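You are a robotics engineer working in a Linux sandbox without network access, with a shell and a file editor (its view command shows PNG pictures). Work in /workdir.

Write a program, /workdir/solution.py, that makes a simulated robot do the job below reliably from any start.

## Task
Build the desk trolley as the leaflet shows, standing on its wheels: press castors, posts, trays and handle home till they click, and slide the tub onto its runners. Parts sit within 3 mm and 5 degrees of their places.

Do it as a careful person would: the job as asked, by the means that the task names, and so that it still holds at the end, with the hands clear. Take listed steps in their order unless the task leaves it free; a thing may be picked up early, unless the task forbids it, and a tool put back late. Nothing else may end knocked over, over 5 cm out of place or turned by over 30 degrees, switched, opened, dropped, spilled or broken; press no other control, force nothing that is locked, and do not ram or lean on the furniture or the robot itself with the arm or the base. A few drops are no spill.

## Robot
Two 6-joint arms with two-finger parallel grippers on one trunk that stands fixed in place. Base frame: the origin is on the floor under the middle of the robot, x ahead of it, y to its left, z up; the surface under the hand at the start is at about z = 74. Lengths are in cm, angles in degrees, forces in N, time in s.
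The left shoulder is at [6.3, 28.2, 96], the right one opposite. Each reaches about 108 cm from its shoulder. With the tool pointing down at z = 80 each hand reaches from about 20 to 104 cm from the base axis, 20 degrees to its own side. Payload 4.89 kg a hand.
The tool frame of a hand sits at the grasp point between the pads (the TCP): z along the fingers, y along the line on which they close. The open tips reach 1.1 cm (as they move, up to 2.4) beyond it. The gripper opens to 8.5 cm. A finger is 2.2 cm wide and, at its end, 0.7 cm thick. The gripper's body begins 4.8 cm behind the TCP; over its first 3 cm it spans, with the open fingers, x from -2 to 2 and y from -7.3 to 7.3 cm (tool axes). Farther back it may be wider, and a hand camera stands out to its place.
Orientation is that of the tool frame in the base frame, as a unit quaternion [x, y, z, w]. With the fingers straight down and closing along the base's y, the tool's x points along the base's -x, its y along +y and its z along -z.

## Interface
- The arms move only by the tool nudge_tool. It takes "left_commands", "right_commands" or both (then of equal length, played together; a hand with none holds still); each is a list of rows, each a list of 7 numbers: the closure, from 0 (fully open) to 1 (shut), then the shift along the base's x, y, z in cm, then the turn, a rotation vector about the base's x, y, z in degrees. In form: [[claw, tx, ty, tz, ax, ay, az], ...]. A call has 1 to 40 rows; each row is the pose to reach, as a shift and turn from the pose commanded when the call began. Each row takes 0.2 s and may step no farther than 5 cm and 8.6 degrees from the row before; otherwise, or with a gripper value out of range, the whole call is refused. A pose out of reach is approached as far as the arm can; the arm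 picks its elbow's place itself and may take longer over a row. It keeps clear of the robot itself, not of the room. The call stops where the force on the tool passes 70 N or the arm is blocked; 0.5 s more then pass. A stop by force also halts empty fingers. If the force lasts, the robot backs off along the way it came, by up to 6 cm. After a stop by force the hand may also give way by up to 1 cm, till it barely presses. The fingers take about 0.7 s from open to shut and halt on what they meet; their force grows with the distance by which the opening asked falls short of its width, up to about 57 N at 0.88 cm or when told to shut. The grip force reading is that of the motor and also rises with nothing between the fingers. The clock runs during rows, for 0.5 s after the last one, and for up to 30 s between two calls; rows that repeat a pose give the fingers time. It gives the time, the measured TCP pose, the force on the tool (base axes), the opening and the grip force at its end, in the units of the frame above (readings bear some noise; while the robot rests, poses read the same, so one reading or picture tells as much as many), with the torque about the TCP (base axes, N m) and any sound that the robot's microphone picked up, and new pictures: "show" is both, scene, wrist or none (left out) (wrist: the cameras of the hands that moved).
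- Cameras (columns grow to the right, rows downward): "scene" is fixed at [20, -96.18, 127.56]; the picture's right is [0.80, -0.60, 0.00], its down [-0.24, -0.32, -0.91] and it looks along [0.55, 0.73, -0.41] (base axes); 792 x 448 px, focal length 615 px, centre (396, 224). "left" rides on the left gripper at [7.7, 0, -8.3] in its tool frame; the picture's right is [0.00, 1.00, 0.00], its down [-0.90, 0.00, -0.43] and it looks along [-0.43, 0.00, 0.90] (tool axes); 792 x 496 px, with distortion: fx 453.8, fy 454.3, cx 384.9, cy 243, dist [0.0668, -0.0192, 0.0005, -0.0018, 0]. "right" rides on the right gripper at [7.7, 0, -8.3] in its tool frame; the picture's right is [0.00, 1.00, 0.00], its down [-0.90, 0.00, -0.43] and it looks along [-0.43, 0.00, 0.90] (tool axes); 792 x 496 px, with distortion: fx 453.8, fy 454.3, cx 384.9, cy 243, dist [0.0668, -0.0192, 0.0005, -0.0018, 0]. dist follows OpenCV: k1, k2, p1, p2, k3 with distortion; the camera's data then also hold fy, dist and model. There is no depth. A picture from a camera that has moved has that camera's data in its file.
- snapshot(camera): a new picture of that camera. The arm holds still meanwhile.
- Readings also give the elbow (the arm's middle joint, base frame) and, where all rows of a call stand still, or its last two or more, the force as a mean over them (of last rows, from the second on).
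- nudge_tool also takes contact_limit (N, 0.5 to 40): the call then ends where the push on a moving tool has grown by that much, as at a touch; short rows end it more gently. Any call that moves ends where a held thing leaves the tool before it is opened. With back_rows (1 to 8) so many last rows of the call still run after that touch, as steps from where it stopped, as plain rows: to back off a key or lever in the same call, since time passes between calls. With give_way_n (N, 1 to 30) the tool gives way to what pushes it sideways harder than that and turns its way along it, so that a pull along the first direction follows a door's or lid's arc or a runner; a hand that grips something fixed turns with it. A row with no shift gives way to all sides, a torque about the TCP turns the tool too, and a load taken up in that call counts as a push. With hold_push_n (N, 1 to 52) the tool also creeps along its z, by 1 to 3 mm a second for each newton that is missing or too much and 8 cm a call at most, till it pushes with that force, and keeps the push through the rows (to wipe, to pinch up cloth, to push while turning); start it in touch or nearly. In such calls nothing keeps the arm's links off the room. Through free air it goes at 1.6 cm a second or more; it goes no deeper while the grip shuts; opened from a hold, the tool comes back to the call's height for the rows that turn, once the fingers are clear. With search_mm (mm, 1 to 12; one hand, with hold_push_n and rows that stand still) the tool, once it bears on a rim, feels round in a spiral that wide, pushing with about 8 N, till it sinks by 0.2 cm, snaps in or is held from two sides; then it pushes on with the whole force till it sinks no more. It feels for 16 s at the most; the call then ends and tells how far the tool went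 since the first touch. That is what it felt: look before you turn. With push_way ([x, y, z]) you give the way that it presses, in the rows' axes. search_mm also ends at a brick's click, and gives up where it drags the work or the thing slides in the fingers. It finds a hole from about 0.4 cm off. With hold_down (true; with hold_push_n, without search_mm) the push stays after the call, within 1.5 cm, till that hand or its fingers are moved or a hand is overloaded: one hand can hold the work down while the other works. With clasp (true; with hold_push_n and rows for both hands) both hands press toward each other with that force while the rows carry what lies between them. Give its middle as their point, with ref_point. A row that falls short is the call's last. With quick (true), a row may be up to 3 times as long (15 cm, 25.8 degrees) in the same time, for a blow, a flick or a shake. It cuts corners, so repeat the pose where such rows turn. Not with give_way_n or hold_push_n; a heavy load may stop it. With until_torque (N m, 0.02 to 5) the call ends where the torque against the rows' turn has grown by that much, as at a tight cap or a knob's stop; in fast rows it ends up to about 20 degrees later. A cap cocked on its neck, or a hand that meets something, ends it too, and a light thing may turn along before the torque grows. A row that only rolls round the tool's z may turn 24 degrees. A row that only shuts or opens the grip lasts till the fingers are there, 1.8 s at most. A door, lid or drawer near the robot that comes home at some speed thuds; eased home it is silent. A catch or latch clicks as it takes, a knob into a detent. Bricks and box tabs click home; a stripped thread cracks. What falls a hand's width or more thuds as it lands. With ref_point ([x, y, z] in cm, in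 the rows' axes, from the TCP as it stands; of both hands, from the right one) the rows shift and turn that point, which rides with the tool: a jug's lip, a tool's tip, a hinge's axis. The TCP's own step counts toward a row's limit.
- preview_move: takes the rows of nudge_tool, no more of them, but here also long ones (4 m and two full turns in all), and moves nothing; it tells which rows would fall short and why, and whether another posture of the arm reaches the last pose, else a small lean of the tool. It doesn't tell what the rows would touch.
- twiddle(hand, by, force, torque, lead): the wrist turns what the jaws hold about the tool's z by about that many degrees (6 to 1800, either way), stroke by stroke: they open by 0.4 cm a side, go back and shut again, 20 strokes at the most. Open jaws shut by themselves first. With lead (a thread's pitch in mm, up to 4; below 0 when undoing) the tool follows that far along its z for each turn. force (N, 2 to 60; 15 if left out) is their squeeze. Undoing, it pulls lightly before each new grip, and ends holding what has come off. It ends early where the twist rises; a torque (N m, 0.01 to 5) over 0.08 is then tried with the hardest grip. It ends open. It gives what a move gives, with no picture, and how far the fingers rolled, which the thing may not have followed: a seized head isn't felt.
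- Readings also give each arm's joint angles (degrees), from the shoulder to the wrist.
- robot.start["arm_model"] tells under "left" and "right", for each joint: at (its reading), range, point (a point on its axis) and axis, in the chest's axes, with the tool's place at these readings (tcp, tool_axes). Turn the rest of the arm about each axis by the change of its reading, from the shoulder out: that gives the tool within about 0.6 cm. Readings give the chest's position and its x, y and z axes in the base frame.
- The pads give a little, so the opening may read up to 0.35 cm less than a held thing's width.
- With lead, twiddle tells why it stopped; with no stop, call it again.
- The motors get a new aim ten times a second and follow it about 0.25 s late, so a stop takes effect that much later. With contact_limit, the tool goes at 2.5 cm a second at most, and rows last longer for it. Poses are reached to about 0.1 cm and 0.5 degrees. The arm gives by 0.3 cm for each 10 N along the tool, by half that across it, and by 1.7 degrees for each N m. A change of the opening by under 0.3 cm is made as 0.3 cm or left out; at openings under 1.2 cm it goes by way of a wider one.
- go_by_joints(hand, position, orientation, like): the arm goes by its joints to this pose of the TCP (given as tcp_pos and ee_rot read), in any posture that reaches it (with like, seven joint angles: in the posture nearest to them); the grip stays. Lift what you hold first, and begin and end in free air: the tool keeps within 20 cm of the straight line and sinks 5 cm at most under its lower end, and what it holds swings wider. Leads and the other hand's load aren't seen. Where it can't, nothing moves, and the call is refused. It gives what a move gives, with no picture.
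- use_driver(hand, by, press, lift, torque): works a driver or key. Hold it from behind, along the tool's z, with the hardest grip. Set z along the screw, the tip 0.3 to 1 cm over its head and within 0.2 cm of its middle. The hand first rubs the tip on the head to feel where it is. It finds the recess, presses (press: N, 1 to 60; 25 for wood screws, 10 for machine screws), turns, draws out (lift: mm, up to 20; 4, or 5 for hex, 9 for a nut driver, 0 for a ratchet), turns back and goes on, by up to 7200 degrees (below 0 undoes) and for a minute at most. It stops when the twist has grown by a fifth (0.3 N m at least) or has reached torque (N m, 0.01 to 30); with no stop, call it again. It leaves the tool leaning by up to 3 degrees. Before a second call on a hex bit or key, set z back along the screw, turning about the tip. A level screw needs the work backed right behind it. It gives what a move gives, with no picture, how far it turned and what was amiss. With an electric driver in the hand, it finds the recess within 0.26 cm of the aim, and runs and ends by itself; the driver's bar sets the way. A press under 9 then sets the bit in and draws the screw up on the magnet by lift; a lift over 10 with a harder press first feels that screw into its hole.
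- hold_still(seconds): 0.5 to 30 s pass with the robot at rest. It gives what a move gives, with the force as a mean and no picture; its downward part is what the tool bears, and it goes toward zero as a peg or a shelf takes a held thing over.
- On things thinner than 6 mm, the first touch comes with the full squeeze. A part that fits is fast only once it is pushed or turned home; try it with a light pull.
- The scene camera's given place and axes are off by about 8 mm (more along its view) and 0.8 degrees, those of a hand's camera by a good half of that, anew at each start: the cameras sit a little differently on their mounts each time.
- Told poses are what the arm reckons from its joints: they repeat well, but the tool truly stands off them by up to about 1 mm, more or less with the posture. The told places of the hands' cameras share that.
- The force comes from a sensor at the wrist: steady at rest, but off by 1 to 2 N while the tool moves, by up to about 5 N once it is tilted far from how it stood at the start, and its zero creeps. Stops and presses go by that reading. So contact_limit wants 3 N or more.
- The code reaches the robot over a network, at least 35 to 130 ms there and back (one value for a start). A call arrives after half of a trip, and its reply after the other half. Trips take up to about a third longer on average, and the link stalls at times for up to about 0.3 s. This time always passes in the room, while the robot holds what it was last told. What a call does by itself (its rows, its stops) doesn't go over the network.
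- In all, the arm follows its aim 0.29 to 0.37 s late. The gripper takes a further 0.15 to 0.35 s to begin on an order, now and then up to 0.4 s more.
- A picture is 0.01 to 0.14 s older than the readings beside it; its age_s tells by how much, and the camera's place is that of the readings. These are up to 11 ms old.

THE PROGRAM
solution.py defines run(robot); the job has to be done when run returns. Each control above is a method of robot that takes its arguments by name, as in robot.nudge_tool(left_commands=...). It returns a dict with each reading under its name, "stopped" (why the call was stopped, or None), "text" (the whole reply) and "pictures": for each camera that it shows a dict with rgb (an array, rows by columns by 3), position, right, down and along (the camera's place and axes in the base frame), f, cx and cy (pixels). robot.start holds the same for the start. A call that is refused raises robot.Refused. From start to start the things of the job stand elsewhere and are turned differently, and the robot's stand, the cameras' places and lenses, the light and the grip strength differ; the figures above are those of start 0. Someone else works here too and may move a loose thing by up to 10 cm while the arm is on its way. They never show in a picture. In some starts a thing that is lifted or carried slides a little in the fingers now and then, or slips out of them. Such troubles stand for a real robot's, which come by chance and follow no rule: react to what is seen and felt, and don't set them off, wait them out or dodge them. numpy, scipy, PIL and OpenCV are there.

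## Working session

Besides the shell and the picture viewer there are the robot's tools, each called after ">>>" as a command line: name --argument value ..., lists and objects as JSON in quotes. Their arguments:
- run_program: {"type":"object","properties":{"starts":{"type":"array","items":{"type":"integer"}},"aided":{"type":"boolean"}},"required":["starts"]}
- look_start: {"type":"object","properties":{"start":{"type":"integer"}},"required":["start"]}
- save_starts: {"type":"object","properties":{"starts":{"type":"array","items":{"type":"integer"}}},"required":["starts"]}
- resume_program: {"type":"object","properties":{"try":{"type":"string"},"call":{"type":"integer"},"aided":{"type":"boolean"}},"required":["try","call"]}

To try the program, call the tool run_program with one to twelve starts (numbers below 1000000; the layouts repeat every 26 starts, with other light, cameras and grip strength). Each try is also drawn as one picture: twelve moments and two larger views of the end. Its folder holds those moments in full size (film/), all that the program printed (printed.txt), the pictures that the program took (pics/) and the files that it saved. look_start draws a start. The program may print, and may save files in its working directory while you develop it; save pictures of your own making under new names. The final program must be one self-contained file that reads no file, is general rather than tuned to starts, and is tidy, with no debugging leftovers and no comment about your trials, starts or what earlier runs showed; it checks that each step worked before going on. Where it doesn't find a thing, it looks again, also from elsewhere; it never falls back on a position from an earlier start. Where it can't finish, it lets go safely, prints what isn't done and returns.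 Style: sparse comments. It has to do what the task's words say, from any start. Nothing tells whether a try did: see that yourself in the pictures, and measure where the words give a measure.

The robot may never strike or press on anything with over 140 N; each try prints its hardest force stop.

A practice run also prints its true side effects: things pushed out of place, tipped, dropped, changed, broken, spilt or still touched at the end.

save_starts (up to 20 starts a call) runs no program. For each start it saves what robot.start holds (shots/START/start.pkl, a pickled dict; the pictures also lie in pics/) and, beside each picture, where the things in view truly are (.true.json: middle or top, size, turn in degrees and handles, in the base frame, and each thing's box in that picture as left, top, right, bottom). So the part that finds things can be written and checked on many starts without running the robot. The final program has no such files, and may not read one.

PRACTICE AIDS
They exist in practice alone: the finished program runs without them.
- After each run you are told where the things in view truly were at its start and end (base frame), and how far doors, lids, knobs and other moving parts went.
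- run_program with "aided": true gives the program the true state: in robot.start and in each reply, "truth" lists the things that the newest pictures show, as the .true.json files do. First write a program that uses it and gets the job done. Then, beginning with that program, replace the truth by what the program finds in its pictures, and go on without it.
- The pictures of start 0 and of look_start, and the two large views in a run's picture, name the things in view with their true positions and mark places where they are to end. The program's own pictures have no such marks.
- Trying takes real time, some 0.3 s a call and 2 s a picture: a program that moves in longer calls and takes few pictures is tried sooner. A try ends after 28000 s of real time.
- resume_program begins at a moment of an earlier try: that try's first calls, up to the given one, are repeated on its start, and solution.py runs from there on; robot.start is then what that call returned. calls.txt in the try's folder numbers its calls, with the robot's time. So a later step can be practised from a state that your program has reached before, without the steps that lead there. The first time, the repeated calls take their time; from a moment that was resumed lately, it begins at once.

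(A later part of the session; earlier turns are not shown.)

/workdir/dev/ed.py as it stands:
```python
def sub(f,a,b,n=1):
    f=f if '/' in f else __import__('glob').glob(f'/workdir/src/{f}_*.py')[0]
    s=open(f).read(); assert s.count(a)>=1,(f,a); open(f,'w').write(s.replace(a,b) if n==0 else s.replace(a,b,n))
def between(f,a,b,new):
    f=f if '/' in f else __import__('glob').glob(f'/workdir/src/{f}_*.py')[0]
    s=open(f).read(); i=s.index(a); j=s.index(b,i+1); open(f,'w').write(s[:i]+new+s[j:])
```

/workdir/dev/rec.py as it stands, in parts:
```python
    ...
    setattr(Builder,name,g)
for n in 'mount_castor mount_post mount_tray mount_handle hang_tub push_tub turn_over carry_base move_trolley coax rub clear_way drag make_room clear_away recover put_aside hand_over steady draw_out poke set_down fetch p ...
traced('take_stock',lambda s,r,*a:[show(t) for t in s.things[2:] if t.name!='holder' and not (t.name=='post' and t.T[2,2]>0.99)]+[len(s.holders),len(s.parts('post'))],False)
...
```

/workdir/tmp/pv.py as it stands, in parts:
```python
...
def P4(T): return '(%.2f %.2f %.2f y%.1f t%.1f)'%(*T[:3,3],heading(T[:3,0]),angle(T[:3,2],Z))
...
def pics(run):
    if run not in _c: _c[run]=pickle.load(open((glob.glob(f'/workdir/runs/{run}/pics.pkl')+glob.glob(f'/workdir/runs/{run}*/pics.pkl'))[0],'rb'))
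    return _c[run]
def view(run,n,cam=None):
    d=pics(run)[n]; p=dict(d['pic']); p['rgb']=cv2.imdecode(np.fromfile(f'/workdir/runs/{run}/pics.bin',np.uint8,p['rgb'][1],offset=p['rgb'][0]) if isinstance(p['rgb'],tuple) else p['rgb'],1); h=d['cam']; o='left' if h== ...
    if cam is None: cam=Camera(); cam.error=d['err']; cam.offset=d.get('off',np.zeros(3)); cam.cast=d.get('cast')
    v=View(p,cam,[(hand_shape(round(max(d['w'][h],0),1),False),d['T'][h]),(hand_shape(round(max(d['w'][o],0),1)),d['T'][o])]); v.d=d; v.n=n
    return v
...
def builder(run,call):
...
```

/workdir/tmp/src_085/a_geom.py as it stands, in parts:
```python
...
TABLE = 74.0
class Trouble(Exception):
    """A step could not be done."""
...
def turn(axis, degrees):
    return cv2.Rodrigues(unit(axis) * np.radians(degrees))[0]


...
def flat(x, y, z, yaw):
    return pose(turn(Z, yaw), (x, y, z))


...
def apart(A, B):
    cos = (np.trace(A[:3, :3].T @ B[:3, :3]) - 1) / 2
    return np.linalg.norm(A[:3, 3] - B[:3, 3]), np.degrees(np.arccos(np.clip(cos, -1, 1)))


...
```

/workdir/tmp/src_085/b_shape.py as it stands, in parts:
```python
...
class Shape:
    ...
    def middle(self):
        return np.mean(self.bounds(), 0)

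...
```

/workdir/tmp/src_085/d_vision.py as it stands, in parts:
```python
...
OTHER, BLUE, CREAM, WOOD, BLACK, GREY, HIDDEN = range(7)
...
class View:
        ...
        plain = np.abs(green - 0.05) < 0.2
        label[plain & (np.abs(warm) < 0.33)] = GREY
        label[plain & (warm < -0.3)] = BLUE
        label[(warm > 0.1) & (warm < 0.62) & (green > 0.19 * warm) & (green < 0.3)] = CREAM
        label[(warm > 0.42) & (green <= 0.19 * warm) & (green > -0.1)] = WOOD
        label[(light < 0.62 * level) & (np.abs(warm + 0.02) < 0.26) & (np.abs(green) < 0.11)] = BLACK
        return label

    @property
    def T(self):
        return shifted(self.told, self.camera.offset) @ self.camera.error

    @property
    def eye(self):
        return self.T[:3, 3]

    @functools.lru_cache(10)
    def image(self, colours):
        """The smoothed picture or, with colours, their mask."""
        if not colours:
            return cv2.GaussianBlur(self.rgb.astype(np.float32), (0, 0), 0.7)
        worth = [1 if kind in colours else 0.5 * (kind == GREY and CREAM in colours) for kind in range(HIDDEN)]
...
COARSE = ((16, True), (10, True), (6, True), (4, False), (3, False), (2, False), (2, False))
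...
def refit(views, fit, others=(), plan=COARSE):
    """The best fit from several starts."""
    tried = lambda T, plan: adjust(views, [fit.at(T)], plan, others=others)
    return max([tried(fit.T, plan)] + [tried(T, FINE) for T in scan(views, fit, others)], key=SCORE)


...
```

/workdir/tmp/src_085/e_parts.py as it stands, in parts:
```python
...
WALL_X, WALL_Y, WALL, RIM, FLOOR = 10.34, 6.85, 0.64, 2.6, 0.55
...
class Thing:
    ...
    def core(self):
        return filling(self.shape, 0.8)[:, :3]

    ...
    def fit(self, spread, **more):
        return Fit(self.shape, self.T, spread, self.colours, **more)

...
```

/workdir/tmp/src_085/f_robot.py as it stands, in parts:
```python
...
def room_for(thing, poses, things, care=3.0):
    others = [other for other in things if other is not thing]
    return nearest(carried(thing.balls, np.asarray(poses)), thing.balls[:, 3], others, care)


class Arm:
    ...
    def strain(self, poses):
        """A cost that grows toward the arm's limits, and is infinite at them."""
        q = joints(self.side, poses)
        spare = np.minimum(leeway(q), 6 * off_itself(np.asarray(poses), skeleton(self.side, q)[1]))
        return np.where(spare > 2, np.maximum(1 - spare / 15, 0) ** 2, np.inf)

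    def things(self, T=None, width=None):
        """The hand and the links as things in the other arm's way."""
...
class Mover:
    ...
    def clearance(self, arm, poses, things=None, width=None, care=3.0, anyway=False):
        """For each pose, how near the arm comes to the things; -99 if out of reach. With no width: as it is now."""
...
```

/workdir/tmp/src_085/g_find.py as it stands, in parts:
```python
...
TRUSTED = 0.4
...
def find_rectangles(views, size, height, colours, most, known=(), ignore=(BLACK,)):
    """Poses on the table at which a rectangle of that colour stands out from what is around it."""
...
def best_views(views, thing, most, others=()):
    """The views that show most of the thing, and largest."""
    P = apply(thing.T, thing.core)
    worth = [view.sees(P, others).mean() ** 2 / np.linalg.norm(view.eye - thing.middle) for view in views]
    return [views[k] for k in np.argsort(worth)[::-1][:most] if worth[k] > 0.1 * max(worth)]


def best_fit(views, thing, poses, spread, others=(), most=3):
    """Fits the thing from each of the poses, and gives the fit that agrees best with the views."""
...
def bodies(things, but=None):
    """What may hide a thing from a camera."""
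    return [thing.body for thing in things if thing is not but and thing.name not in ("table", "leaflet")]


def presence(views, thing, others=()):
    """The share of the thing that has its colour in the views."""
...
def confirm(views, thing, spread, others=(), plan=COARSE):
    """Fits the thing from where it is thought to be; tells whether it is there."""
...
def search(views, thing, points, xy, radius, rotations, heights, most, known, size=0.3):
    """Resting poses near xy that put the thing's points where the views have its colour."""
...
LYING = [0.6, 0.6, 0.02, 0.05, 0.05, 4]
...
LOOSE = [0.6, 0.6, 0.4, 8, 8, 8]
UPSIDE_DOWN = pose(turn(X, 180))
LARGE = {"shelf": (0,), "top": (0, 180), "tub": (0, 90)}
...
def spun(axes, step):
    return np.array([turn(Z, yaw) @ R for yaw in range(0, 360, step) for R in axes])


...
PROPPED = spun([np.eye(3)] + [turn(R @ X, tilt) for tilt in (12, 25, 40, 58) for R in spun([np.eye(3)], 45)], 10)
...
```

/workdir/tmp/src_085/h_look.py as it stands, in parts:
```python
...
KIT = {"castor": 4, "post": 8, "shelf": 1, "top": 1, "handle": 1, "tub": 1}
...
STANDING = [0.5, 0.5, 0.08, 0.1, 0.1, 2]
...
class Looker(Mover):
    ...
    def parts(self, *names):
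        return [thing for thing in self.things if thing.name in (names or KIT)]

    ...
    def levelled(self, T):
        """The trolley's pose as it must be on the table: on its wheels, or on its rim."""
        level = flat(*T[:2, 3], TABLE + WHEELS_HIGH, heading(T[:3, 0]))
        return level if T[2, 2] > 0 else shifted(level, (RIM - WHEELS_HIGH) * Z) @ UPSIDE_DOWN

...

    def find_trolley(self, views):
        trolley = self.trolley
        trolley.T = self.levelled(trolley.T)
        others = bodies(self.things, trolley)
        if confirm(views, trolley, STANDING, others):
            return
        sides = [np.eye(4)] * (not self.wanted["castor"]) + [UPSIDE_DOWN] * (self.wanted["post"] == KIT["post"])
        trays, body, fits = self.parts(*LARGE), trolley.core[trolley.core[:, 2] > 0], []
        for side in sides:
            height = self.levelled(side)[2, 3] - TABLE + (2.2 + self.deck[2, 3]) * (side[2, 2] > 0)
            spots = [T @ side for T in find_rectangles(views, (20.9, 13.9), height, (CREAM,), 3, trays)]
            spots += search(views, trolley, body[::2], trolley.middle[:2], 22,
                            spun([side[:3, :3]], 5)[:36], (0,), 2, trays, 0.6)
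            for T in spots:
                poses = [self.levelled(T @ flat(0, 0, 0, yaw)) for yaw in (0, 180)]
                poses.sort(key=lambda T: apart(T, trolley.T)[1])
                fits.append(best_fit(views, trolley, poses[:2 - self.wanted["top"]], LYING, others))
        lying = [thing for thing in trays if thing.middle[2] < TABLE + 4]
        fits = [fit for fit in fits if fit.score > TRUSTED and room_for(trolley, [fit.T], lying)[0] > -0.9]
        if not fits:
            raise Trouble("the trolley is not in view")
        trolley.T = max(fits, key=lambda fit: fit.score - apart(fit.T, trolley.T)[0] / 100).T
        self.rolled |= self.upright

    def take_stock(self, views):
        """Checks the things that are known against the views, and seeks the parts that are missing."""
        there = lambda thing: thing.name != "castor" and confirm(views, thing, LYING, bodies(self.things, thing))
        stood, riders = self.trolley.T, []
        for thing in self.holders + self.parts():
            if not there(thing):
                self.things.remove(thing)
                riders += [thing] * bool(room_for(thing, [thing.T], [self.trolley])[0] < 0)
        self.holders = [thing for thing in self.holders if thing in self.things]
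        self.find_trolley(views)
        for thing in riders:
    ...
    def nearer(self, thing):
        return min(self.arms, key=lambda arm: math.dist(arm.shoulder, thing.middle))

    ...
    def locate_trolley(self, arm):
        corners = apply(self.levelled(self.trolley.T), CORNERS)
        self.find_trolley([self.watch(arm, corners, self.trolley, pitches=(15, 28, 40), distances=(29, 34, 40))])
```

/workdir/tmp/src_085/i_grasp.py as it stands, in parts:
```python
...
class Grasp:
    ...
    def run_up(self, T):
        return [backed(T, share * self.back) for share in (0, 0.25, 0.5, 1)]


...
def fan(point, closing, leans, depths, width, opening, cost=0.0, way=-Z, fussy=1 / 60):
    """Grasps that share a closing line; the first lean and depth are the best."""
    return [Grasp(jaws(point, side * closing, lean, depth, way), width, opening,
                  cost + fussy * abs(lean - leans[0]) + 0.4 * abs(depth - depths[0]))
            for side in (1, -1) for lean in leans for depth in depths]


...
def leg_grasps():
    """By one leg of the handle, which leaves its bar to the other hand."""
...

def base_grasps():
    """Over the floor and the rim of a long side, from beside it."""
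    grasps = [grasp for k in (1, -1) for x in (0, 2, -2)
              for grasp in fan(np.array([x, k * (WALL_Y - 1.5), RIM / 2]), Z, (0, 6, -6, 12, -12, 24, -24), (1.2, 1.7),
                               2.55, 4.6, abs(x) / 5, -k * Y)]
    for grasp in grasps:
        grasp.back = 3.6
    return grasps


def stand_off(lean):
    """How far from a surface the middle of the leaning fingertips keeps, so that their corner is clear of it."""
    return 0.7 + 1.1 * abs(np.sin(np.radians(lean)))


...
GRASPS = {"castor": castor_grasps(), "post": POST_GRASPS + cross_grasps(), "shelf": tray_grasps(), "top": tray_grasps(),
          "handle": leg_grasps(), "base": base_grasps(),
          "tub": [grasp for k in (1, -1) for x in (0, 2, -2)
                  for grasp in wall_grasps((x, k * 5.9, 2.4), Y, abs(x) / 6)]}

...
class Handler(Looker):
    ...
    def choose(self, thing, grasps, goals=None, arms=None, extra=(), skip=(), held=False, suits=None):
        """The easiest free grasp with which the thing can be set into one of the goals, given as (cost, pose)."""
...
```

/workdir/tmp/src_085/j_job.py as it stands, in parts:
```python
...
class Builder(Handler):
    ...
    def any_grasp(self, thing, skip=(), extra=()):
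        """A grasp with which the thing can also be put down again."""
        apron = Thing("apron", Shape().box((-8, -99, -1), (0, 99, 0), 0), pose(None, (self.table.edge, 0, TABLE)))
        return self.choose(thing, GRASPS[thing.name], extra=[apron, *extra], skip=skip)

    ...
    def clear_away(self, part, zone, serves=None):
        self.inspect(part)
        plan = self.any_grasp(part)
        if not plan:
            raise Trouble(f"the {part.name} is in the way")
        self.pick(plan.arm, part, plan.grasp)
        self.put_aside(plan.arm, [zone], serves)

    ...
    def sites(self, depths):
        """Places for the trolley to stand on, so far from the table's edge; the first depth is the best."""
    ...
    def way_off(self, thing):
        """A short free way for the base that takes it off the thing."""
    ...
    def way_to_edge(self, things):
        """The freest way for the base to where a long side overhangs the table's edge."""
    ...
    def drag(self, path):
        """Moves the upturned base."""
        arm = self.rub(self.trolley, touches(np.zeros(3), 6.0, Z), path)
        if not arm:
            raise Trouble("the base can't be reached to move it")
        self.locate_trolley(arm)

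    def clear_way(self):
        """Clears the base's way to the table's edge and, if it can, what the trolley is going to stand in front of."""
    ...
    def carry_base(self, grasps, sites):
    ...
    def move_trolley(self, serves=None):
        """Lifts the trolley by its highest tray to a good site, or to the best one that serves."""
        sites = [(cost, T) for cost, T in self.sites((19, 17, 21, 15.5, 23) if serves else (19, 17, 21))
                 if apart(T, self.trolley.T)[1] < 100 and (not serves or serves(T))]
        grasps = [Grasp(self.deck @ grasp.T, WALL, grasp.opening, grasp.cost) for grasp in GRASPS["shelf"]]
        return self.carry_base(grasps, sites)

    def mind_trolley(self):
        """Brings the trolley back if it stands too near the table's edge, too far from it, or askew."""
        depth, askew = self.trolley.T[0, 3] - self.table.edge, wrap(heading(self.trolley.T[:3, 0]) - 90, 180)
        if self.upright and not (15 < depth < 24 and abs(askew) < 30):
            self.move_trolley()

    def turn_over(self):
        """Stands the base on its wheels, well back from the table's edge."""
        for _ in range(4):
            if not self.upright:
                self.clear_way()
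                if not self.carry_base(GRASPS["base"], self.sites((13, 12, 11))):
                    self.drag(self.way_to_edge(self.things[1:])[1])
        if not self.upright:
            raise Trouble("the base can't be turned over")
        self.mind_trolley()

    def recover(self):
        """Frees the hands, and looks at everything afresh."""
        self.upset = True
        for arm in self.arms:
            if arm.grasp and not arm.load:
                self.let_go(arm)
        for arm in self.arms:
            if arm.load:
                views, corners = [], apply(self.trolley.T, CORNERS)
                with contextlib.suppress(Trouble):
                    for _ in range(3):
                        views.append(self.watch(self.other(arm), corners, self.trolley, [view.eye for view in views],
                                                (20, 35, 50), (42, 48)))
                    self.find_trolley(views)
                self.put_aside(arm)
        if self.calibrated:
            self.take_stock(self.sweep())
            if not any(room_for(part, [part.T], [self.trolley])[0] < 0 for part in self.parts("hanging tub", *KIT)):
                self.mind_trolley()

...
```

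View /workdir/tmp/ends.png

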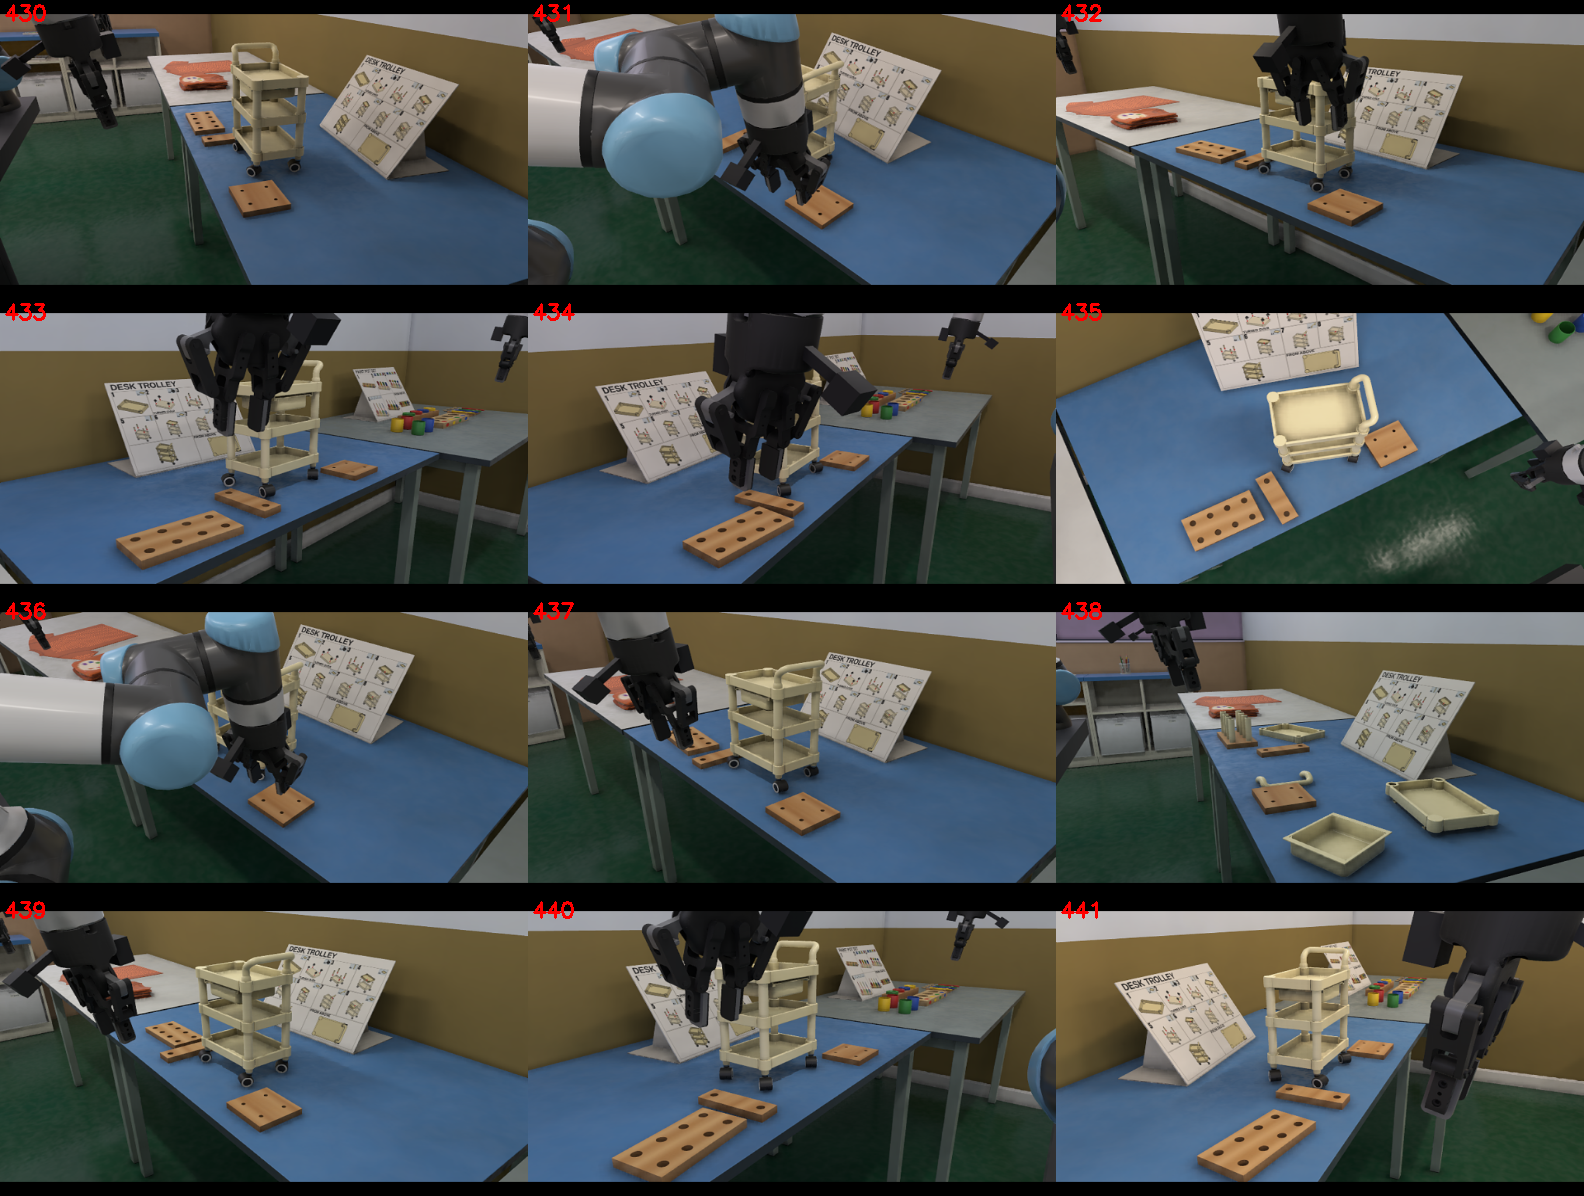

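View /workdir/tmp/a.png

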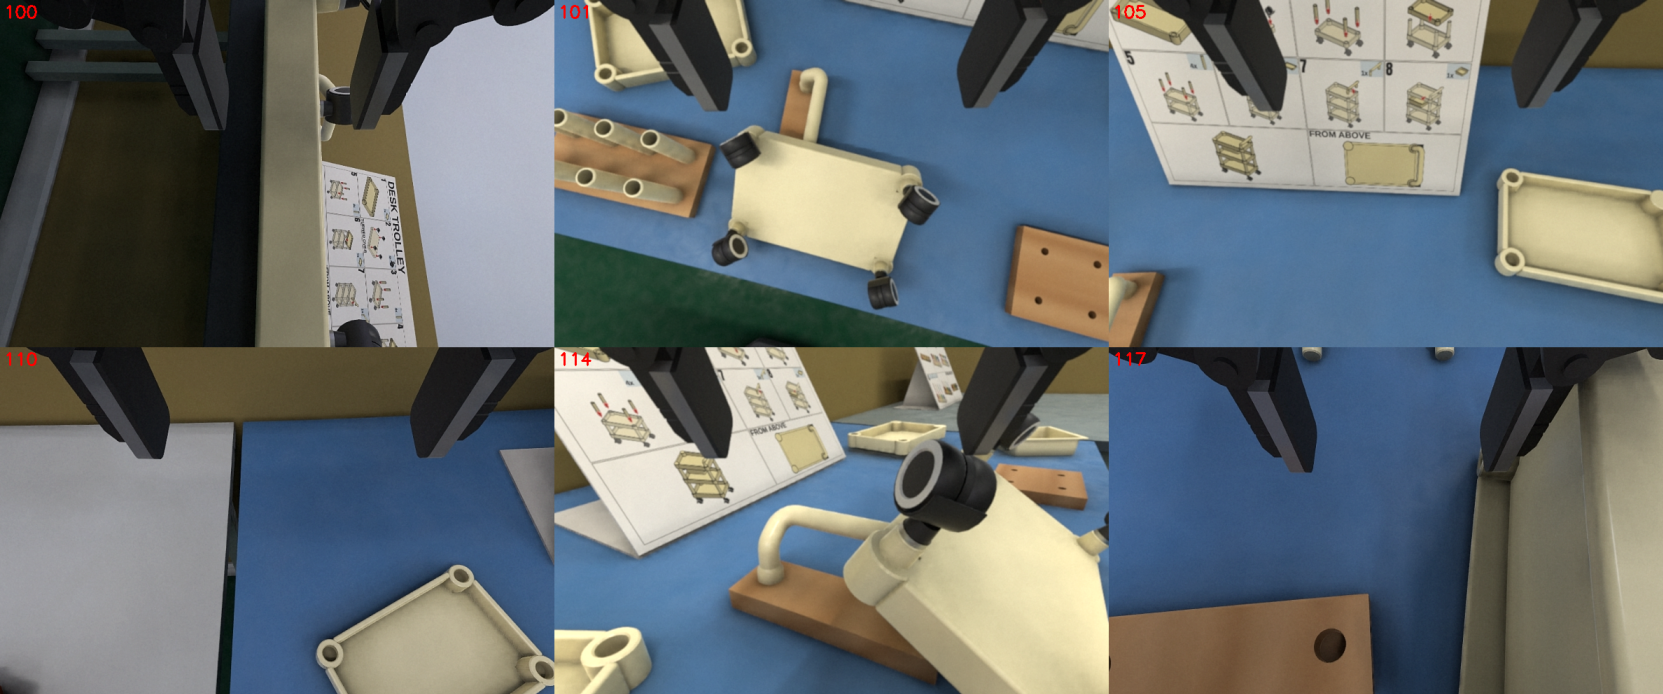

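```bash
cd /workdir; sed -n 1,215p src/g_find.py
```

```text
# ---------------------------------------------------------------- finding things

CELL = 0.4
TRUSTED = 0.4
PLAN = np.moveaxis(np.mgrid[44:128:CELL, -88:66:CELL], 0, -1)


def cells(P):
    return np.clip(np.rint((P[..., :2] - PLAN[0, 0]) / CELL), 0, np.array(PLAN.shape[:2]) - 1).astype(np.int32)


def share(views, P, colours, ignore=(), known=()):
    """For each point: in how many views it has one of the colours, and in how many it can be judged."""
    points = P.reshape(-1, 3).astype(np.float32)
    hits, seen = np.zeros((2, len(points)), np.float32)
    among = lambda kinds: np.isin(np.arange(HIDDEN + 1), kinds)
    for view in views:
        uv = view.project(points)
        inside = np.nonzero(view.within(uv))[0]
        u, v = np.rint(uv[inside]).astype(int).T
        label = view.shown()[v, u]
        for thing in known:
            outline = view.project(thing.corners(0.2))
            lo, hi = outline.min(0), outline.max(0)
            k = np.nonzero(among(thing.colours)[label] & (u > lo[0]) & (u < hi[0]) & (v > lo[1]) & (v < hi[1]))[0]
            if len(k):
                eye, Q = apply(inv(thing.T), view.eye), apply(inv(thing.T), points[inside[k]])
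                depth = np.where(among(colours)[label[k]], 3, 1)[:, None]
                label[k[thing.crate.hides(eye, eye + depth * (Q - eye), 0.2)]] = HIDDEN
        hits[inside] += among(colours)[label]
        seen[inside] += ~among((HIDDEN, *ignore))[label]
    return hits.reshape(P.shape[:-1]), seen.reshape(P.shape[:-1])


def level(height):
    return np.dstack([PLAN, np.full(PLAN.shape[:2], TABLE + height)])


def solidity(views, P, colours, ignore=(), known=()):
    hits, seen = share(views, P, colours, ignore, known)
    return (hits / (seen + 0.4)) ** 2


def open_table(table, leaflet):
    """The cells of the plan where a loose part can be."""
    x, y = np.moveaxis(PLAN, 2, 0)
    free = (x > table.edge - 0.4) & (x < min(table.edge + 55, 114))
    free &= (y > table.sides[0] + 1) & (y < table.sides[1] - 1)
    depth, side, _ = np.moveaxis(apply(inv(leaflet.T), level(1)), 2, 0)
    return free & ((depth < -0.5) | (np.abs(side) > leaflet.bounds[1][1]))


def disc(radius):
    n = int(radius / CELL)
    kernel = (np.hypot(*np.mgrid[-n:n + 1, -n:n + 1]) * CELL <= radius).astype(np.float32)
    return kernel / kernel.sum()


def peaks(values, least, spacing, most):
    values, found = values.copy(), []
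    while len(found) < most and values.max() > least:
        found.append(PLAN[np.unravel_index(values.argmax(), values.shape)])
        values[np.linalg.norm(PLAN - found[-1], axis=2) < spacing] = 0
    return found


def beyond(size, yaw):
    """For the cells round a turned rectangle: how far outside it they lie."""
    n = int((np.hypot(*size) / 2 + 2.5) / CELL)
    grid = np.moveaxis(np.mgrid[-n:n + 1, -n:n + 1], 0, -1) * CELL
    return (np.abs(grid @ turn(Z, yaw)[:2, :2]) - np.array(size) / 2).max(2)


def find_rectangles(views, size, height, colours, most, known=(), ignore=(BLACK,)):
    """Poses on the table at which a rectangle of that colour stands out from what is around it."""
    hits, seen = share(views, level(height), colours, ignore, known)
    grey = share(views, level(height), (GREY,), known=known)[0]
    inside, around = (2 * hits - seen) / (seen + 0.1), (seen - 2 * (hits + grey)) / (seen + 0.1)
    yaws, scores = np.arange(0, 180, 5), []
    for yaw in yaws:
        out = beyond(size, yaw)
        kernels = [k.astype(np.float32) / k.sum() for k in ((out < 0) & (out > -3.5), (out > 0.3) & (out < 2))]
        scores.append(cv2.filter2D(inside, -1, kernels[0]) + cv2.filter2D(around, -1, kernels[1]))
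    best, way = np.max(scores, 0), np.argmax(scores, 0)
    return [flat(*xy, TABLE, yaws[way[tuple(cells(xy))]]) for xy in peaks(best, 0.75, min(size), most)]


@functools.lru_cache(4096)
def depth_along(shape, up):
    return shape.bounds(across(up).T)[0][2]


def lowest(shape, R):
    return depth_along(shape, tuple(R[2].round(3)))


def resting(shape, T, height=0.0):
    return pose(T[:3, :3], (*T[:2, 3], TABLE + height - lowest(shape, T[:3, :3])))


def best_views(views, thing, most, others=()):
    """The views that show most of the thing, and largest."""
    P = apply(thing.T, thing.core)
    worth = [view.sees(P, others).mean() ** 2 / np.linalg.norm(view.eye - thing.middle) for view in views]
    return [views[k] for k in np.argsort(worth)[::-1][:most] if worth[k] > 0.1 * max(worth)]


def best_fit(views, thing, poses, spread, others=(), most=3):
    """Fits the thing from each of the poses, and gives the fit that agrees best with the views."""
    thing = Thing(thing.name, thing.shape, poses[0], thing.colours)
    views = best_views(views, thing, most, others)
    pivot = (thing.bounds[0] + thing.bounds[1]) / 2
    fits = [Fit(thing.shape, T, spread, thing.colours, pivot=pivot) for T in poses]
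    return max((adjust(views, [fit], COARSE, others=others) for fit in fits if views), key=lambda fit: fit.score,
               default=fits[0])


def bodies(things, but=None):
    """What may hide a thing from a camera."""
    return [thing.body for thing in things if thing is not but and thing.name not in ("table", "leaflet")]


def presence(views, thing, others=()):
    """The share of the thing that has its colour in the views."""
    P = apply(thing.T, thing.core)
    hits = seen = 0
    for view in views:
        u, v = np.rint(view.project(P[view.sees(P, others)])).astype(int).T
        label = view.label[v, u]
        hits, seen = hits + np.maximum(np.isin(label, thing.colours), 0.7 * (label == GREY)).sum(), seen + len(u)
    return hits / (seen + 0.5)


def confirm(views, thing, spread, others=(), plan=COARSE):
    """Fits the thing from where it is thought to be; tells whether it is there."""
    views, before = best_views(views, thing, 4, others), thing.T
    if views:
        fit = refit(views, thing.fit(spread, pivot=np.mean(thing.bounds, 0)), others, plan)
        thing.T = fit.T
        if fit.score > TRUSTED and presence(views, thing, others) > max(1.05 - fit.score, 0.35):
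            return True
    thing.T = before
    return False


def search(views, thing, points, xy, radius, rotations, heights, most, known, size=0.3):
    """Resting poses near xy that put the thing's points where the views have its colour."""
    middle = points.mean(0)
    half = radius + np.linalg.norm(points - middle, axis=1).max() + 2 * size
    corner = np.array([xy[0] - half, xy[1] - half, TABLE])
    turned = (points - middle) @ rotations.transpose(0, 2, 1)
    lift = np.array([-lowest(thing.shape, R) + R[2] @ middle for R in rotations])
    turned[:, :, 2] += lift[:, None]
    count = np.ceil(np.array([2 * half, 2 * half, turned[:, :, 2].max() + max(heights)]) / size).astype(int) + 2
    voxels = corner + size * np.moveaxis(np.indices(count), 0, -1)
    views = sorted(views, key=lambda view: -view.sees(voxels[::9, ::9, 4].reshape(-1, 3)).mean())[:7]
    solid = gaussian_filter(solidity(views, voxels, thing.colours, (), known), 0.8).ravel()
    steps = np.arange(-int(radius / size), int(radius / size) + 1, 2)
    shifts = np.array(list(itertools.product(steps, steps, np.rint(np.array(heights) / size).astype(int))))
    strides = np.array([count[1] * count[2], count[2], 1])
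    found = []
    for R, up, cells in zip(rotations, lift, np.rint((turned + (half, half, 0)) / size).astype(int) @ strides):
        scores = solid[cells + (shifts @ strides)[:, None]].sum(1)
        found.append((scores.max(), pose(R, (*xy, TABLE + up) + size * shifts[scores.argmax()] - R @ middle)))
    return distinct([T for _, T in sorted(found, key=lambda pair: -pair[0])[:150]], most, np.inf, 28)


LYING = [0.6, 0.6, 0.02, 0.05, 0.05, 4]
UPRIGHT = [0.4, 0.4, 0.02, 0.05, 0.05, 0.01]
LOOSE = [0.6, 0.6, 0.4, 8, 8, 8]
UPSIDE_DOWN = pose(turn(X, 180))
LARGE = {"shelf": (0,), "top": (0, 180), "tub": (0, 90)}


def find_table(views):
    """The table top as far as it is blue, and the leaflet that stands on it."""
    hits, seen = share(views, level(0), (BLUE,), (BLACK,))
    blue = cv2.morphologyEx((hits > 0.6 * seen).astype(np.uint8), cv2.MORPH_OPEN, np.ones((5, 5), np.uint8)) > 0
    if blue.sum() * CELL ** 2 < 1000:
        raise Trouble("the table is not in view")
    edge = np.median(PLAN[blue.argmax(0), 0, 0][blue.any(0)]) - CELL / 2
    right, left = np.percentile(PLAN[blue][:, 1], (0.3, 99.7))
    table = Thing("table", Shape().box((edge, right - 60, TABLE - 8), (edge + 90, left + 60, TABLE), 0), np.eye(4), ())
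    table.edge, table.sides = edge, (right, left)
    covered = (hits <= 0.15 * seen).astype(np.float32)
    inside = (PLAN[..., 0] > edge + 20) & (PLAN[..., 1] > right + 20) & (PLAN[..., 1] < left - 20)
    feet = [(PLAN[-1, 0, 0], 0.0, 0.0)]
    for yaw in range(-24, 25, 2):
        kernel = (beyond((12, 40), yaw) < 0).astype(np.float32)
        full = cv2.filter2D(covered, -1, kernel / kernel.sum(), borderType=cv2.BORDER_REPLICATE)
        spots = PLAN[inside & (full > 0.985)]
        if len(spots):
            feet.append((*spots[spots[:, 0] < spots[:, 0].min() + 0.5].mean(0), yaw))
    x, y, yaw = min(feet)
    T = flat(x, y, TABLE, yaw) @ pose(turn(Y, 28), -6 * X)
    return [table, Thing("leaflet", Shape().box((0, -23, -1), (14, 23, 33), 0), T, (GREY, CREAM, BLACK))]


def tray_poses(tray, T):
    """The ways in which a tray or the tub can lie that have the same outline."""
    ways = [UPSIDE_DOWN] if tray.name == "base" else [flat(0, 0, 0, yaw) for yaw in LARGE[tray.name]]
    return [resting(tray.shape, T @ way) for way in ways]


def find_trays(views, trays, known=(), spread=LYING, most_views=3):
    """Gives each tray the outline that it fits best."""
    spots = find_rectangles(views, (20.9, 13.9), 2.2, (CREAM,), len(trays) + 1, known)
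    others = bodies(known)
    fits = [[best_fit(views, tray, tray_poses(tray, T), spread, others, most_views) for T in spots] for tray in trays]
    for choice in sorted(itertools.permutations(range(len(spots)), len(trays)),
                         key=lambda choice: -sum(row[k].score for row, k in zip(fits, choice)))[:1]:
        return [row[k] for row, k in zip(fits, choice)]
    return []
```

```bash
cd /workdir; grep -n 'def fit_fallen' -B2 -A32 src/g_find.py; grep -n 'def resting' -A8 src/*.py; grep -n 'def fit_loose' -A22 src/g_find.py;  grep -h 'base slipped' runs/0[6-9]*/log.txt /dev/null -H | cut -c1-110
```

```text
260-
261-
262:def fit_fallen(views, thing, known):
263-    """A tray or the tub that may have dropped, and come to lie with one side up on something."""
264-    poses = [shifted(thing.T, -drop * Z) for drop in (0, 1.5, 3)] + [fit_loose(views, thing, thing.middle[:2], known).T]
265-    fit = best_fit(views, thing, poses, LOOSE, bodies(known), 4)
266-    for _ in range(2):
267-        fit = max((refit(views, fit.at(fit.T @ flat(0, 0, 0, yaw)), bodies(known), CLOSE) for yaw in LARGE[thing.name]),
268-                  key=SCORE)
269-    return fit
270-
271-
272-def cream_spots(views, known, free):
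273-    solid = free * np.maximum.reduce([solidity(views, level(z), (CREAM,), (), known) for z in (0.9, 2.2, 3.6, 6.3)])
274-    return peaks(cv2.filter2D((solid > 0.4) * solid, -1, disc(6)), 0.015, 8, 3)
275-
276-
277-def find_slender(views, thing, known, free):
278-    """The handle, or a post that lies about."""
279-    fits = []
280-    for xy in cream_spots(views, known, free):
281-        fits.append(fit_loose(views, thing, xy, known))
282-        if fits[-1].score > 0.55:
283-            break
284-    return max(fits, key=lambda fit: fit.score, default=None)
285-
286-
287-def twin_edges(views, floor, size, others):
288-    """Poses over a floor that have an edge on both sides of their x axis, a post's width apart; the clearest first."""
289-    grid, near = (np.moveaxis(np.mgrid[-x:x + 0.01:0.1, -y:y + 0.01:0.1], 0, -1) for x, y in (size, (4.5, 4.5)))
290-    found = []
291-    for height in (1.0, 2.0, 3.0):
292-        P = apply(floor, np.dstack([grid, np.full(grid.shape[:2], height)])).reshape(-1, 3)
293-        seen = np.reshape([view.sees(P, others) for view in views], (-1, *grid.shape[:2]))
294-        light = np.log([sample(view.image(None), view.project(P)).mean(1) + 4 for view in views]).reshape(seen.shape)
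src/g_find.py:97:def resting(shape, T, height=0.0):
src/g_find.py-98-    return pose(T[:3, :3], (*T[:2, 3], TABLE + height - lowest(shape, T[:3, :3])))
src/g_find.py-99-
src/g_find.py-100-
src/g_find.py-101-def best_views(views, thing, most, others=()):
src/g_find.py-102-    """The views that show most of the thing, and largest."""
src/g_find.py-103-    P = apply(thing.T, thing.core)
src/g_find.py-104-    worth = [view.sees(P, others).mean() ** 2 / np.linalg.norm(view.eye - thing.middle) for view in views]
src/g_find.py-105-    return [views[k] for k in np.argsort(worth)[::-1][:most] if worth[k] > 0.1 * max(worth)]
255:def fit_loose(views, thing, xy, known):
256-    """The pose of a part that lies near xy, on the table or on something low."""
257-    points, rotations = SEARCHES.get(thing.name, (thing.core[::3], PROPPED))
258-    poses = search(views, thing, points, xy, 3.6, rotations, (0, 0.9, 1.7, 2.6), 5, known)
259-    return best_fit(views, thing, poses, LOOSE, bodies(known), 4)
260-
261-
262-def fit_fallen(views, thing, known):
263-    """A tray or the tub that may have dropped, and come to lie with one side up on something."""
264-    poses = [shifted(thing.T, -drop * Z) for drop in (0, 1.5, 3)] + [fit_loose(views, thing, thing.middle[:2], known).T]
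265-    fit = best_fit(views, thing, poses, LOOSE, bodies(known), 4)
266-    for _ in range(2):
267-        fit = max((refit(views, fit.at(fit.T @ flat(0, 0, 0, yaw)), bodies(known), CLOSE) for yaw in LARGE[thing.name]),
268-                  key=SCORE)
269-    return fit
270-
271-
272-def cream_spots(views, known, free):
273-    solid = free * np.maximum.reduce([solidity(views, level(z), (CREAM,), (), known) for z in (0.9, 2.2, 3.6, 6.3)])
274-    return peaks(cv2.filter2D((solid > 0.4) * solid, -1, disc(6)), 0.015, 8, 3)
275-
276-
277-def find_slender(views, thing, known, free):
runs/082_start413/log.txt:[514 p131 124s] !! carry_base the base slipped out of the fingers pics [130] scores 
runs/086_start438/log.txt:[384 p101 87s] !! carry_base the base slipped out of the fingers pics [100] scores [
```

```bash
cd /workdir; sed -n 232,254p src/g_find.py; cd tmp; cat > k6.py <<'E'
from pv import *
import time
run='086_start438'
s=builder(run,354)
views=[view(run,n) for n in range(101,113)]
t=time.time()
s.trolley.T=[T for n,T in pics(run)[101]['things'] if n=='base'][0]
s.find_trolley(views); b=s.trolley
others=bodies(s.things,b)
f=refit(best_views(views,b,4,others),b.fit(LYING),others); print('level',P4(f.T),f.score,presence(views,b,others),time.time()-t)
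f=best_fit(views,b,[b.T],LOOSE,others,4); print('free',P4(f.T),f.score,time.time()-t)
known=[x for x in s.things[1:] if x is not b]
for name,rots in (('propped',PROPPED),('down',PROPPED@UPSIDE_DOWN[:3,:3])):
    poses=search(views,b,b.core[::3],b.middle[:2],5,rots,(0,),5,known); 
    f=best_fit(views,b,poses,LOOSE,others,4); print(name,[P4(T) for T in poses[:3]],P4(f.T),f.score,time.time()-t)
E
OMP_NUM_THREADS=1 python3 k6.py
```

```text
        return [block]
    return []


def find_racked_posts(views, rack, known):
    holes = [apply(rack.T, (x, y, BLOCKS[0][2])) for x in (-7.5, -2.5, 2.5, 7.5) for y in (-2.7, 2.7)]
    posts = [Thing("post", post_shape(), pose(None, hole)) for hole in holes]
    posts = [post for post in posts if presence(views, post, bodies(known)) > 0.6]
    return [post for post in posts if confirm(views, post, UPRIGHT, bodies(known + posts, post))]


def spun(axes, step):
    return np.array([turn(Z, yaw) @ R for yaw in range(0, 360, step) for R in axes])


HALF_HANDLE = np.array([(0, 5.7, -0.7), (0, 5.7, 0.2), *LEG, (2.37, 2.8, 4.71), (2.37, 0.9, 4.71)])
SEARCHES = {
    "handle": (np.vstack([HALF_HANDLE, HALF_HANDLE @ MIRROR]),
               spun([turn(X, roll) @ turn(Y, tilt) for tilt in range(-135, 91, 15) for roll in (-14, 0, 14)], 10)),
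    "post": (np.arange(-0.7, 8.3, 0.8)[:, None] * Z, spun([turn(Y, tilt) for tilt in (0, 70, 90, 110)], 10))}
PROPPED = spun([np.eye(3)] + [turn(R @ X, tilt) for tilt in (12, 25, 40, 58) for R in spun([np.eye(3)], 45)], 10)


level (66.74 -5.87 76.59 y89.0 t180.0) 0.48303512602734655 0.8965578900312918 2.829813003540039
free (66.72 -6.10 76.32 y89.0 t180.0) 0.5318589859492434 2.974916696548462
propped ['(65.33 -4.00 83.51 y100.0 t58.0)', '(65.93 -5.27 83.51 y-90.0 t58.0)', '(66.37 -6.00 83.51 y-70.0 t58.0)'] (66.30 -4.72 83.43 y-90.7 t53.3) 0.25369177956257843 4.338220834732056
down ['(63.95 -5.27 81.42 y90.0 t122.0)', '(64.56 -5.94 81.42 y-80.0 t122.0)', '(65.95 -5.27 79.37 y90.0 t155.0)'] (65.54 -5.32 80.11 y89.0 t146.2) 0.9373934676178689 5.57979154586792
```

```bash
cd /workdir/tmp; cat > k7.py <<'E'
from pv import *
import time
run='086_start438'
s=builder(run,354)
views=[view(run,n) for n in range(101,113)]
b=s.trolley; b.T=flat(66.74,-5.87,76.6,89)@UPSIDE_DOWN
others=bodies(s.things,b);known=[x for x in s.things[1:] if x is not b]
poses=search(views,b,b.core[::3],b.middle[:2],5,PROPPED@UPSIDE_DOWN[:3,:3],(0,),5,known)
b.T=best_fit(views,b,poses,LOOSE,others,4).T; print(P4(b.T),[(t.name,room_for(b,[b.T],[t])[0].round(2)) for t in s.things if t is not b and room_for(b,[b.T],[t])[0]<2])
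def wide(leans):
    spots=[((x,k*(WALL_Y-1.5),RIM/2),-k*Y,abs(x)/5) for k in (1,-1) for x in (0,2,-2,4,-4,5.5,-5.5)]
    spots+=[((k*(WALL_X-1.5),y,RIM/2),-k*X,1+abs(y)/5) for k in (1,-1) for y in (0,1.5,-1.5)]
    G=[g for p,way,c in spots for g in fan(np.array(p),Z,leans,(1.2,1.7,2.2),2.55,4.6,c,way)]
    for g in G: g.back=3.6
    return G
for leans in ((0,12,-12,24,-24),(0,12,-12,24,-24,36,-36,48,-48,60,-60)):
    G=wide(leans); t=time.time()
    for goals in (None,s.sites((13,12,11))):
        p=s.choose(b,G,goals); print(len(G),p and (round(p.cost,2),p.arm.name,P4(b.T@p.grasp.T),P4(p.grasp.T)),round(time.time()-t,1))
G=wide(leans); picks=b.T@np.array([g.T for g in G])
for arm in s.arms:
    st=arm.strain(picks); ok=np.isfinite(st); cl=s.clearance(arm,picks,[t for t in s.things if t is not b],4.6); print(arm.name,ok.sum(),(ok&(cl>0.17)).sum())
    for k in np.nonzero(ok&(cl>0.17))[0][:10]: print('   ',P4(picks[k]),P4(G[k].T),st[k].round(2),cl[k].round(2),s.clearance(arm,G[k].run_up(picks[k]),[b],4.6).min().round(2))
E
OMP_NUM_THREADS=1 python3 k7.py
```

```text
(65.54 -5.32 80.11 y89.0 t146.2) [('table', np.float64(0.16)), ('handle', np.float64(0.11))]
600 (np.float64(3.05), 'right', '(66.51 -15.27 79.28 y27.2 t102.9)', '(-9.94 0.49 1.30 y66.0 t90.0)') 0.1
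600 None 0.2
1320 (np.float64(1.71), 'right', '(71.51 -6.13 82.54 y57.9 t116.6)', '(-0.71 6.32 1.30 y36.0 t90.0)') 0.1
1320 None 0.6
left 172 42
    (71.62 0.78 82.56 y120.1 t116.8) (6.21 6.32 1.30 y-36.0 t90.0) 0.03 0.52 -99.0
    (71.96 1.07 82.78 y120.1 t116.8) (6.50 6.73 1.30 y-36.0 t90.0) 0.08 0.72 -99.0
    (72.30 1.36 83.01 y120.1 t116.8) (6.79 7.13 1.30 y-36.0 t90.0) 0.16 0.92 -99.0
    (71.49 0.97 82.47 y131.7 t112.0) (6.39 6.15 1.30 y-48.0 t90.0) 0.0 0.38 -1.42
    (71.77 1.34 82.65 y131.7 t112.0) (6.76 6.49 1.30 y-48.0 t90.0) 0.0 0.79 -1.16
    (72.05 1.70 82.84 y131.7 t112.0) (7.13 6.82 1.30 y-48.0 t90.0) 0.0 1.08 -0.88
    (71.62 0.78 82.56 y-59.9 t116.8) (6.21 6.32 1.30 y144.0 t90.0) 0.03 0.52 -99.0
    (71.96 1.07 82.78 y-59.9 t116.8) (6.50 6.73 1.30 y144.0 t90.0) 0.08 0.72 -99.0
    (72.30 1.36 83.01 y-59.9 t116.8) (6.79 7.13 1.30 y144.0 t90.0) 0.16 0.92 -99.0
    (71.49 0.97 82.47 y-48.3 t112.0) (6.39 6.15 1.30 y132.0 t90.0) 0.0 0.38 -1.42
right 232 169
    (71.51 -6.13 82.54 y57.9 t116.6) (-0.71 6.32 1.30 y36.0 t90.0) 0.0 1.16 1.03
    (71.84 -6.43 82.77 y57.9 t116.6) (-1.00 6.73 1.30 y36.0 t90.0) 0.0 1.4 1.03
    (72.17 -6.73 82.99 y57.9 t116.6) (-1.29 7.13 1.30 y36.0 t90.0) 0.0 1.68 1.03
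    (71.37 -6.31 82.45 y46.3 t111.7) (-0.89 6.15 1.30 y48.0 t90.0) 0.0 1.16 1.03
    (71.64 -6.69 82.63 y46.3 t111.7) (-1.26 6.49 1.30 y48.0 t90.0) 0.0 1.5 1.03
    (71.91 -7.07 82.82 y46.3 t111.7) (-1.63 6.82 1.30 y48.0 t90.0) 0.0 1.85 1.03
    (71.19 -6.46 82.34 y33.8 t106.0) (-1.04 5.95 1.30 y60.0 t90.0) 0.0 1.21 -0.17
    (71.39 -6.89 82.47 y33.8 t106.0) (-1.47 6.20 1.30 y60.0 t90.0) 0.0 1.61 -0.03
    (71.60 -7.33 82.61 y33.8 t106.0) (-1.91 6.45 1.30 y60.0 t90.0) 0.0 2.04 0.05
    (71.51 -6.13 82.54 y-122.1 t116.6) (-0.71 6.32 1.30 y-144.0 t90.0) 0.0 1.16 1.03
```

```bash
cd /workdir; PYTHONPATH=dev python3 - <<'E'
from ed import *
sub('g','''TRUSTED = 0.4
''','''TRUSTED, PLAIN = 0.4, 0.65
''')
sub('g','''def confirm(views, thing, spread, others=(), plan=COARSE):''','''def confirm(views, thing, spread, others=(), plan=COARSE, least=TRUSTED):''')
sub('g','''        if fit.score > TRUSTED and presence(''','''        if fit.score > least and presence(''')
sub('g','''PROPPED = spun([np.eye(3)] + [turn(R @ X, tilt) for tilt in (12, 25, 40, 58) for R in spun([np.eye(3)], 45)], 10)
''','''PROPPED = spun([np.eye(3)] + [turn(R @ X, tilt) for tilt in (12, 25, 40, 58) for R in spun([np.eye(3)], 45)], 10)
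TUMBLED = spun([turn(R @ X, tilt) for tilt in range(10, 171, 16) for R in spun([np.eye(3)], 45)[:4]], 10)
''')
between('h','    def find_trolley(self, views):','    def take_stock(self, views):','''    def find_trolley(self, views):
        """It stands or lies level, unless the base has dropped on something while it was being turned over."""
        trolley, bare = self.trolley, self.wanted["post"] == KIT["post"]
        may_lean = self.upset and bare and not self.wanted["castor"]
        trolley.T = self.levelled(trolley.T)
        others = bodies(self.things, trolley)
        if confirm(views, trolley, STANDING, others, least=PLAIN if may_lean else TRUSTED):
            return
        sides = [np.eye(4)] * (not self.wanted["castor"]) + [UPSIDE_DOWN] * bare
        trays, body, fits = self.parts(*LARGE), trolley.core[trolley.core[:, 2] > 0][::2], []
        for side in sides:
            height = self.levelled(side)[2, 3] - TABLE + (2.2 + self.deck[2, 3]) * (side[2, 2] > 0)
            spots = [T @ side for T in find_rectangles(views, (20.9, 13.9), height, (CREAM,), 3, trays)]
            spots += search(views, trolley, body, trolley.middle[:2], 22, spun([side[:3, :3]], 5)[:36], (0,), 2,
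                            trays, 0.6)
            for T in spots:
                poses = [self.levelled(T @ flat(0, 0, 0, yaw)) for yaw in (0, 180)]
                poses.sort(key=lambda T: apart(T, trolley.T)[1])
                fits.append(best_fit(views, trolley, poses[:2 - self.wanted["top"]], LYING, others))
        lying = [thing for thing in trays if thing.middle[2] < TABLE + 4]
        fits = [fit for fit in fits if room_for(trolley, [fit.T], lying)[0] > -0.9]
        best = max(fits, key=lambda fit: fit.score - apart(fit.T, trolley.T)[0] / 100 + (fit.score > TRUSTED),
                   default=trolley.fit(LYING))
        if may_lean and best.score < PLAIN:
            poses = search(views, trolley, body, best.T[:2, 3], 9, TUMBLED, (0,), 6, self.parts(), 0.45)
            leaning = best_fit(views, trolley, poses, LOOSE, others, 4)
            if leaning.score > max(best.score, TRUSTED) + 0.1:
                best = leaning
        if best.score <= TRUSTED:
            raise Trouble("the trolley is not in view")
        trolley.T = best.T
        self.rolled |= self.upright

''')
sub('h','''    @property
    def deck(self):''','''    @property
    def leaning(self):
        return abs(self.trolley.T[2, 2]) < 0.997

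    @property
    def deck(self):''')
between('i','def base_grasps():','def stand_off(lean):','''def base_grasps(places=(0, 2, -2), leans=(0, 6, -6, 12, -12, 24, -24), ends=()):
    """Over the floor and the rim of a long side or of an end, from beside it."""
    spots = [((x, k * (WALL_Y - 1.5), RIM / 2), -k * Y, abs(x) / 5) for k in (1, -1) for x in places]
    spots += [((k * (WALL_X - 1.5), y, RIM / 2), -k * X, 1.0) for k in (1, -1) for y in ends]
    grasps = [grasp for point, way, cost in spots
              for grasp in fan(np.array(point), Z, leans, (1.2, 1.7), 2.55, 4.6, cost, way)]
    for grasp in grasps:
        grasp.back = 3.6
    return grasps


''')
sub('i','''"handle": leg_grasps(), "base": base_grasps(),
''','''"handle": leg_grasps(),
          "base": base_grasps((0, 2, -2, 4, -4), (0, 12, -12, 24, -24, 36, -36, 48, -48), (0, 1.5, -1.5)),
''')
between('j','    def turn_over(self):','    def recover(self):','''    def free_base(self):
        """Takes the base off what it has dropped on."""
        base = self.trolley
        if self.upright and self.move_trolley() or self.carry_base(GRASPS["base"], self.sites((13, 12, 11))):
            return
        prop = min(self.holders + self.parts(), key=lambda thing: room_for(base, [base.T], [thing], 9)[0])
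        if not self.any_grasp(base):
            return self.drag(self.way_off(prop))
        self.clear_away(base, prop)
        self.locate_trolley(self.nearer(base))

    def turn_over(self):
        """Stands the base on its wheels, well back from the table's edge."""
        for _ in range(6):
            if self.leaning:
                self.free_base()
            elif self.upright:
                return self.mind_trolley()
            else:
                self.clear_way()
                if not self.carry_base(base_grasps(), self.sites((13, 12, 11))):
                    self.drag(self.way_to_edge(self.things[1:])[1])
        raise Trouble("the base can't be turned over")

''')
E
grep -n 'class Fit' -A22 src/d_vision.py | grep -n score; grep -n 'def leaning\|leaning(' src/*.py; awk 'length>120' src/*.py; sed -i "s/hand_over steady draw_out/hand_over free_base steady draw_out/" dev/rec.py
cd tmp; cat > k8.py <<'E'
from pv import *
import time
run='086_start438'
s=builder(run,354); s.upset=True
views=[view(run,n) for n in range(101,113)]
t=time.time()
s.trolley.T=[T for n,T in pics(run)[101]['things'] if n=='base'][0]
s.find_trolley(views); print(P4(s.trolley.T),time.time()-t, s.leaning)
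p=s.any_grasp(s.trolley); print(p.cost)
for n in (113,114,115,117):
    s.find_trolley([view(run,n)]); print(n,P4(s.trolley.T),time.time()-t, s.leaning)
E
OMP_NUM_THREADS=1 python3 k8.py
```

```text
10:172-        self.score = self.evidence = 0.0
src/c_kin.py:82:def leaning(yaw, lean=0.0):
src/f_robot.py:74:        return pose(leaning(-10 * self.side, 10), (46, 46 * self.side, 104))
src/h_look.py:38:    def leaning(self):
src/j_job.py:308:    def leaning_posts(self):
(66.74 -5.87 76.60 y89.0 t180.0) 3.7512099742889404 FalseTraceback (most recent call last):
  File "/workdir/tmp/k8.py", line 9, in <module>
    p=s.any_grasp(s.trolley); print(p.cost)
                                    ^^^^^^
AttributeError: 'NoneType' object has no attribute 'cost'
```

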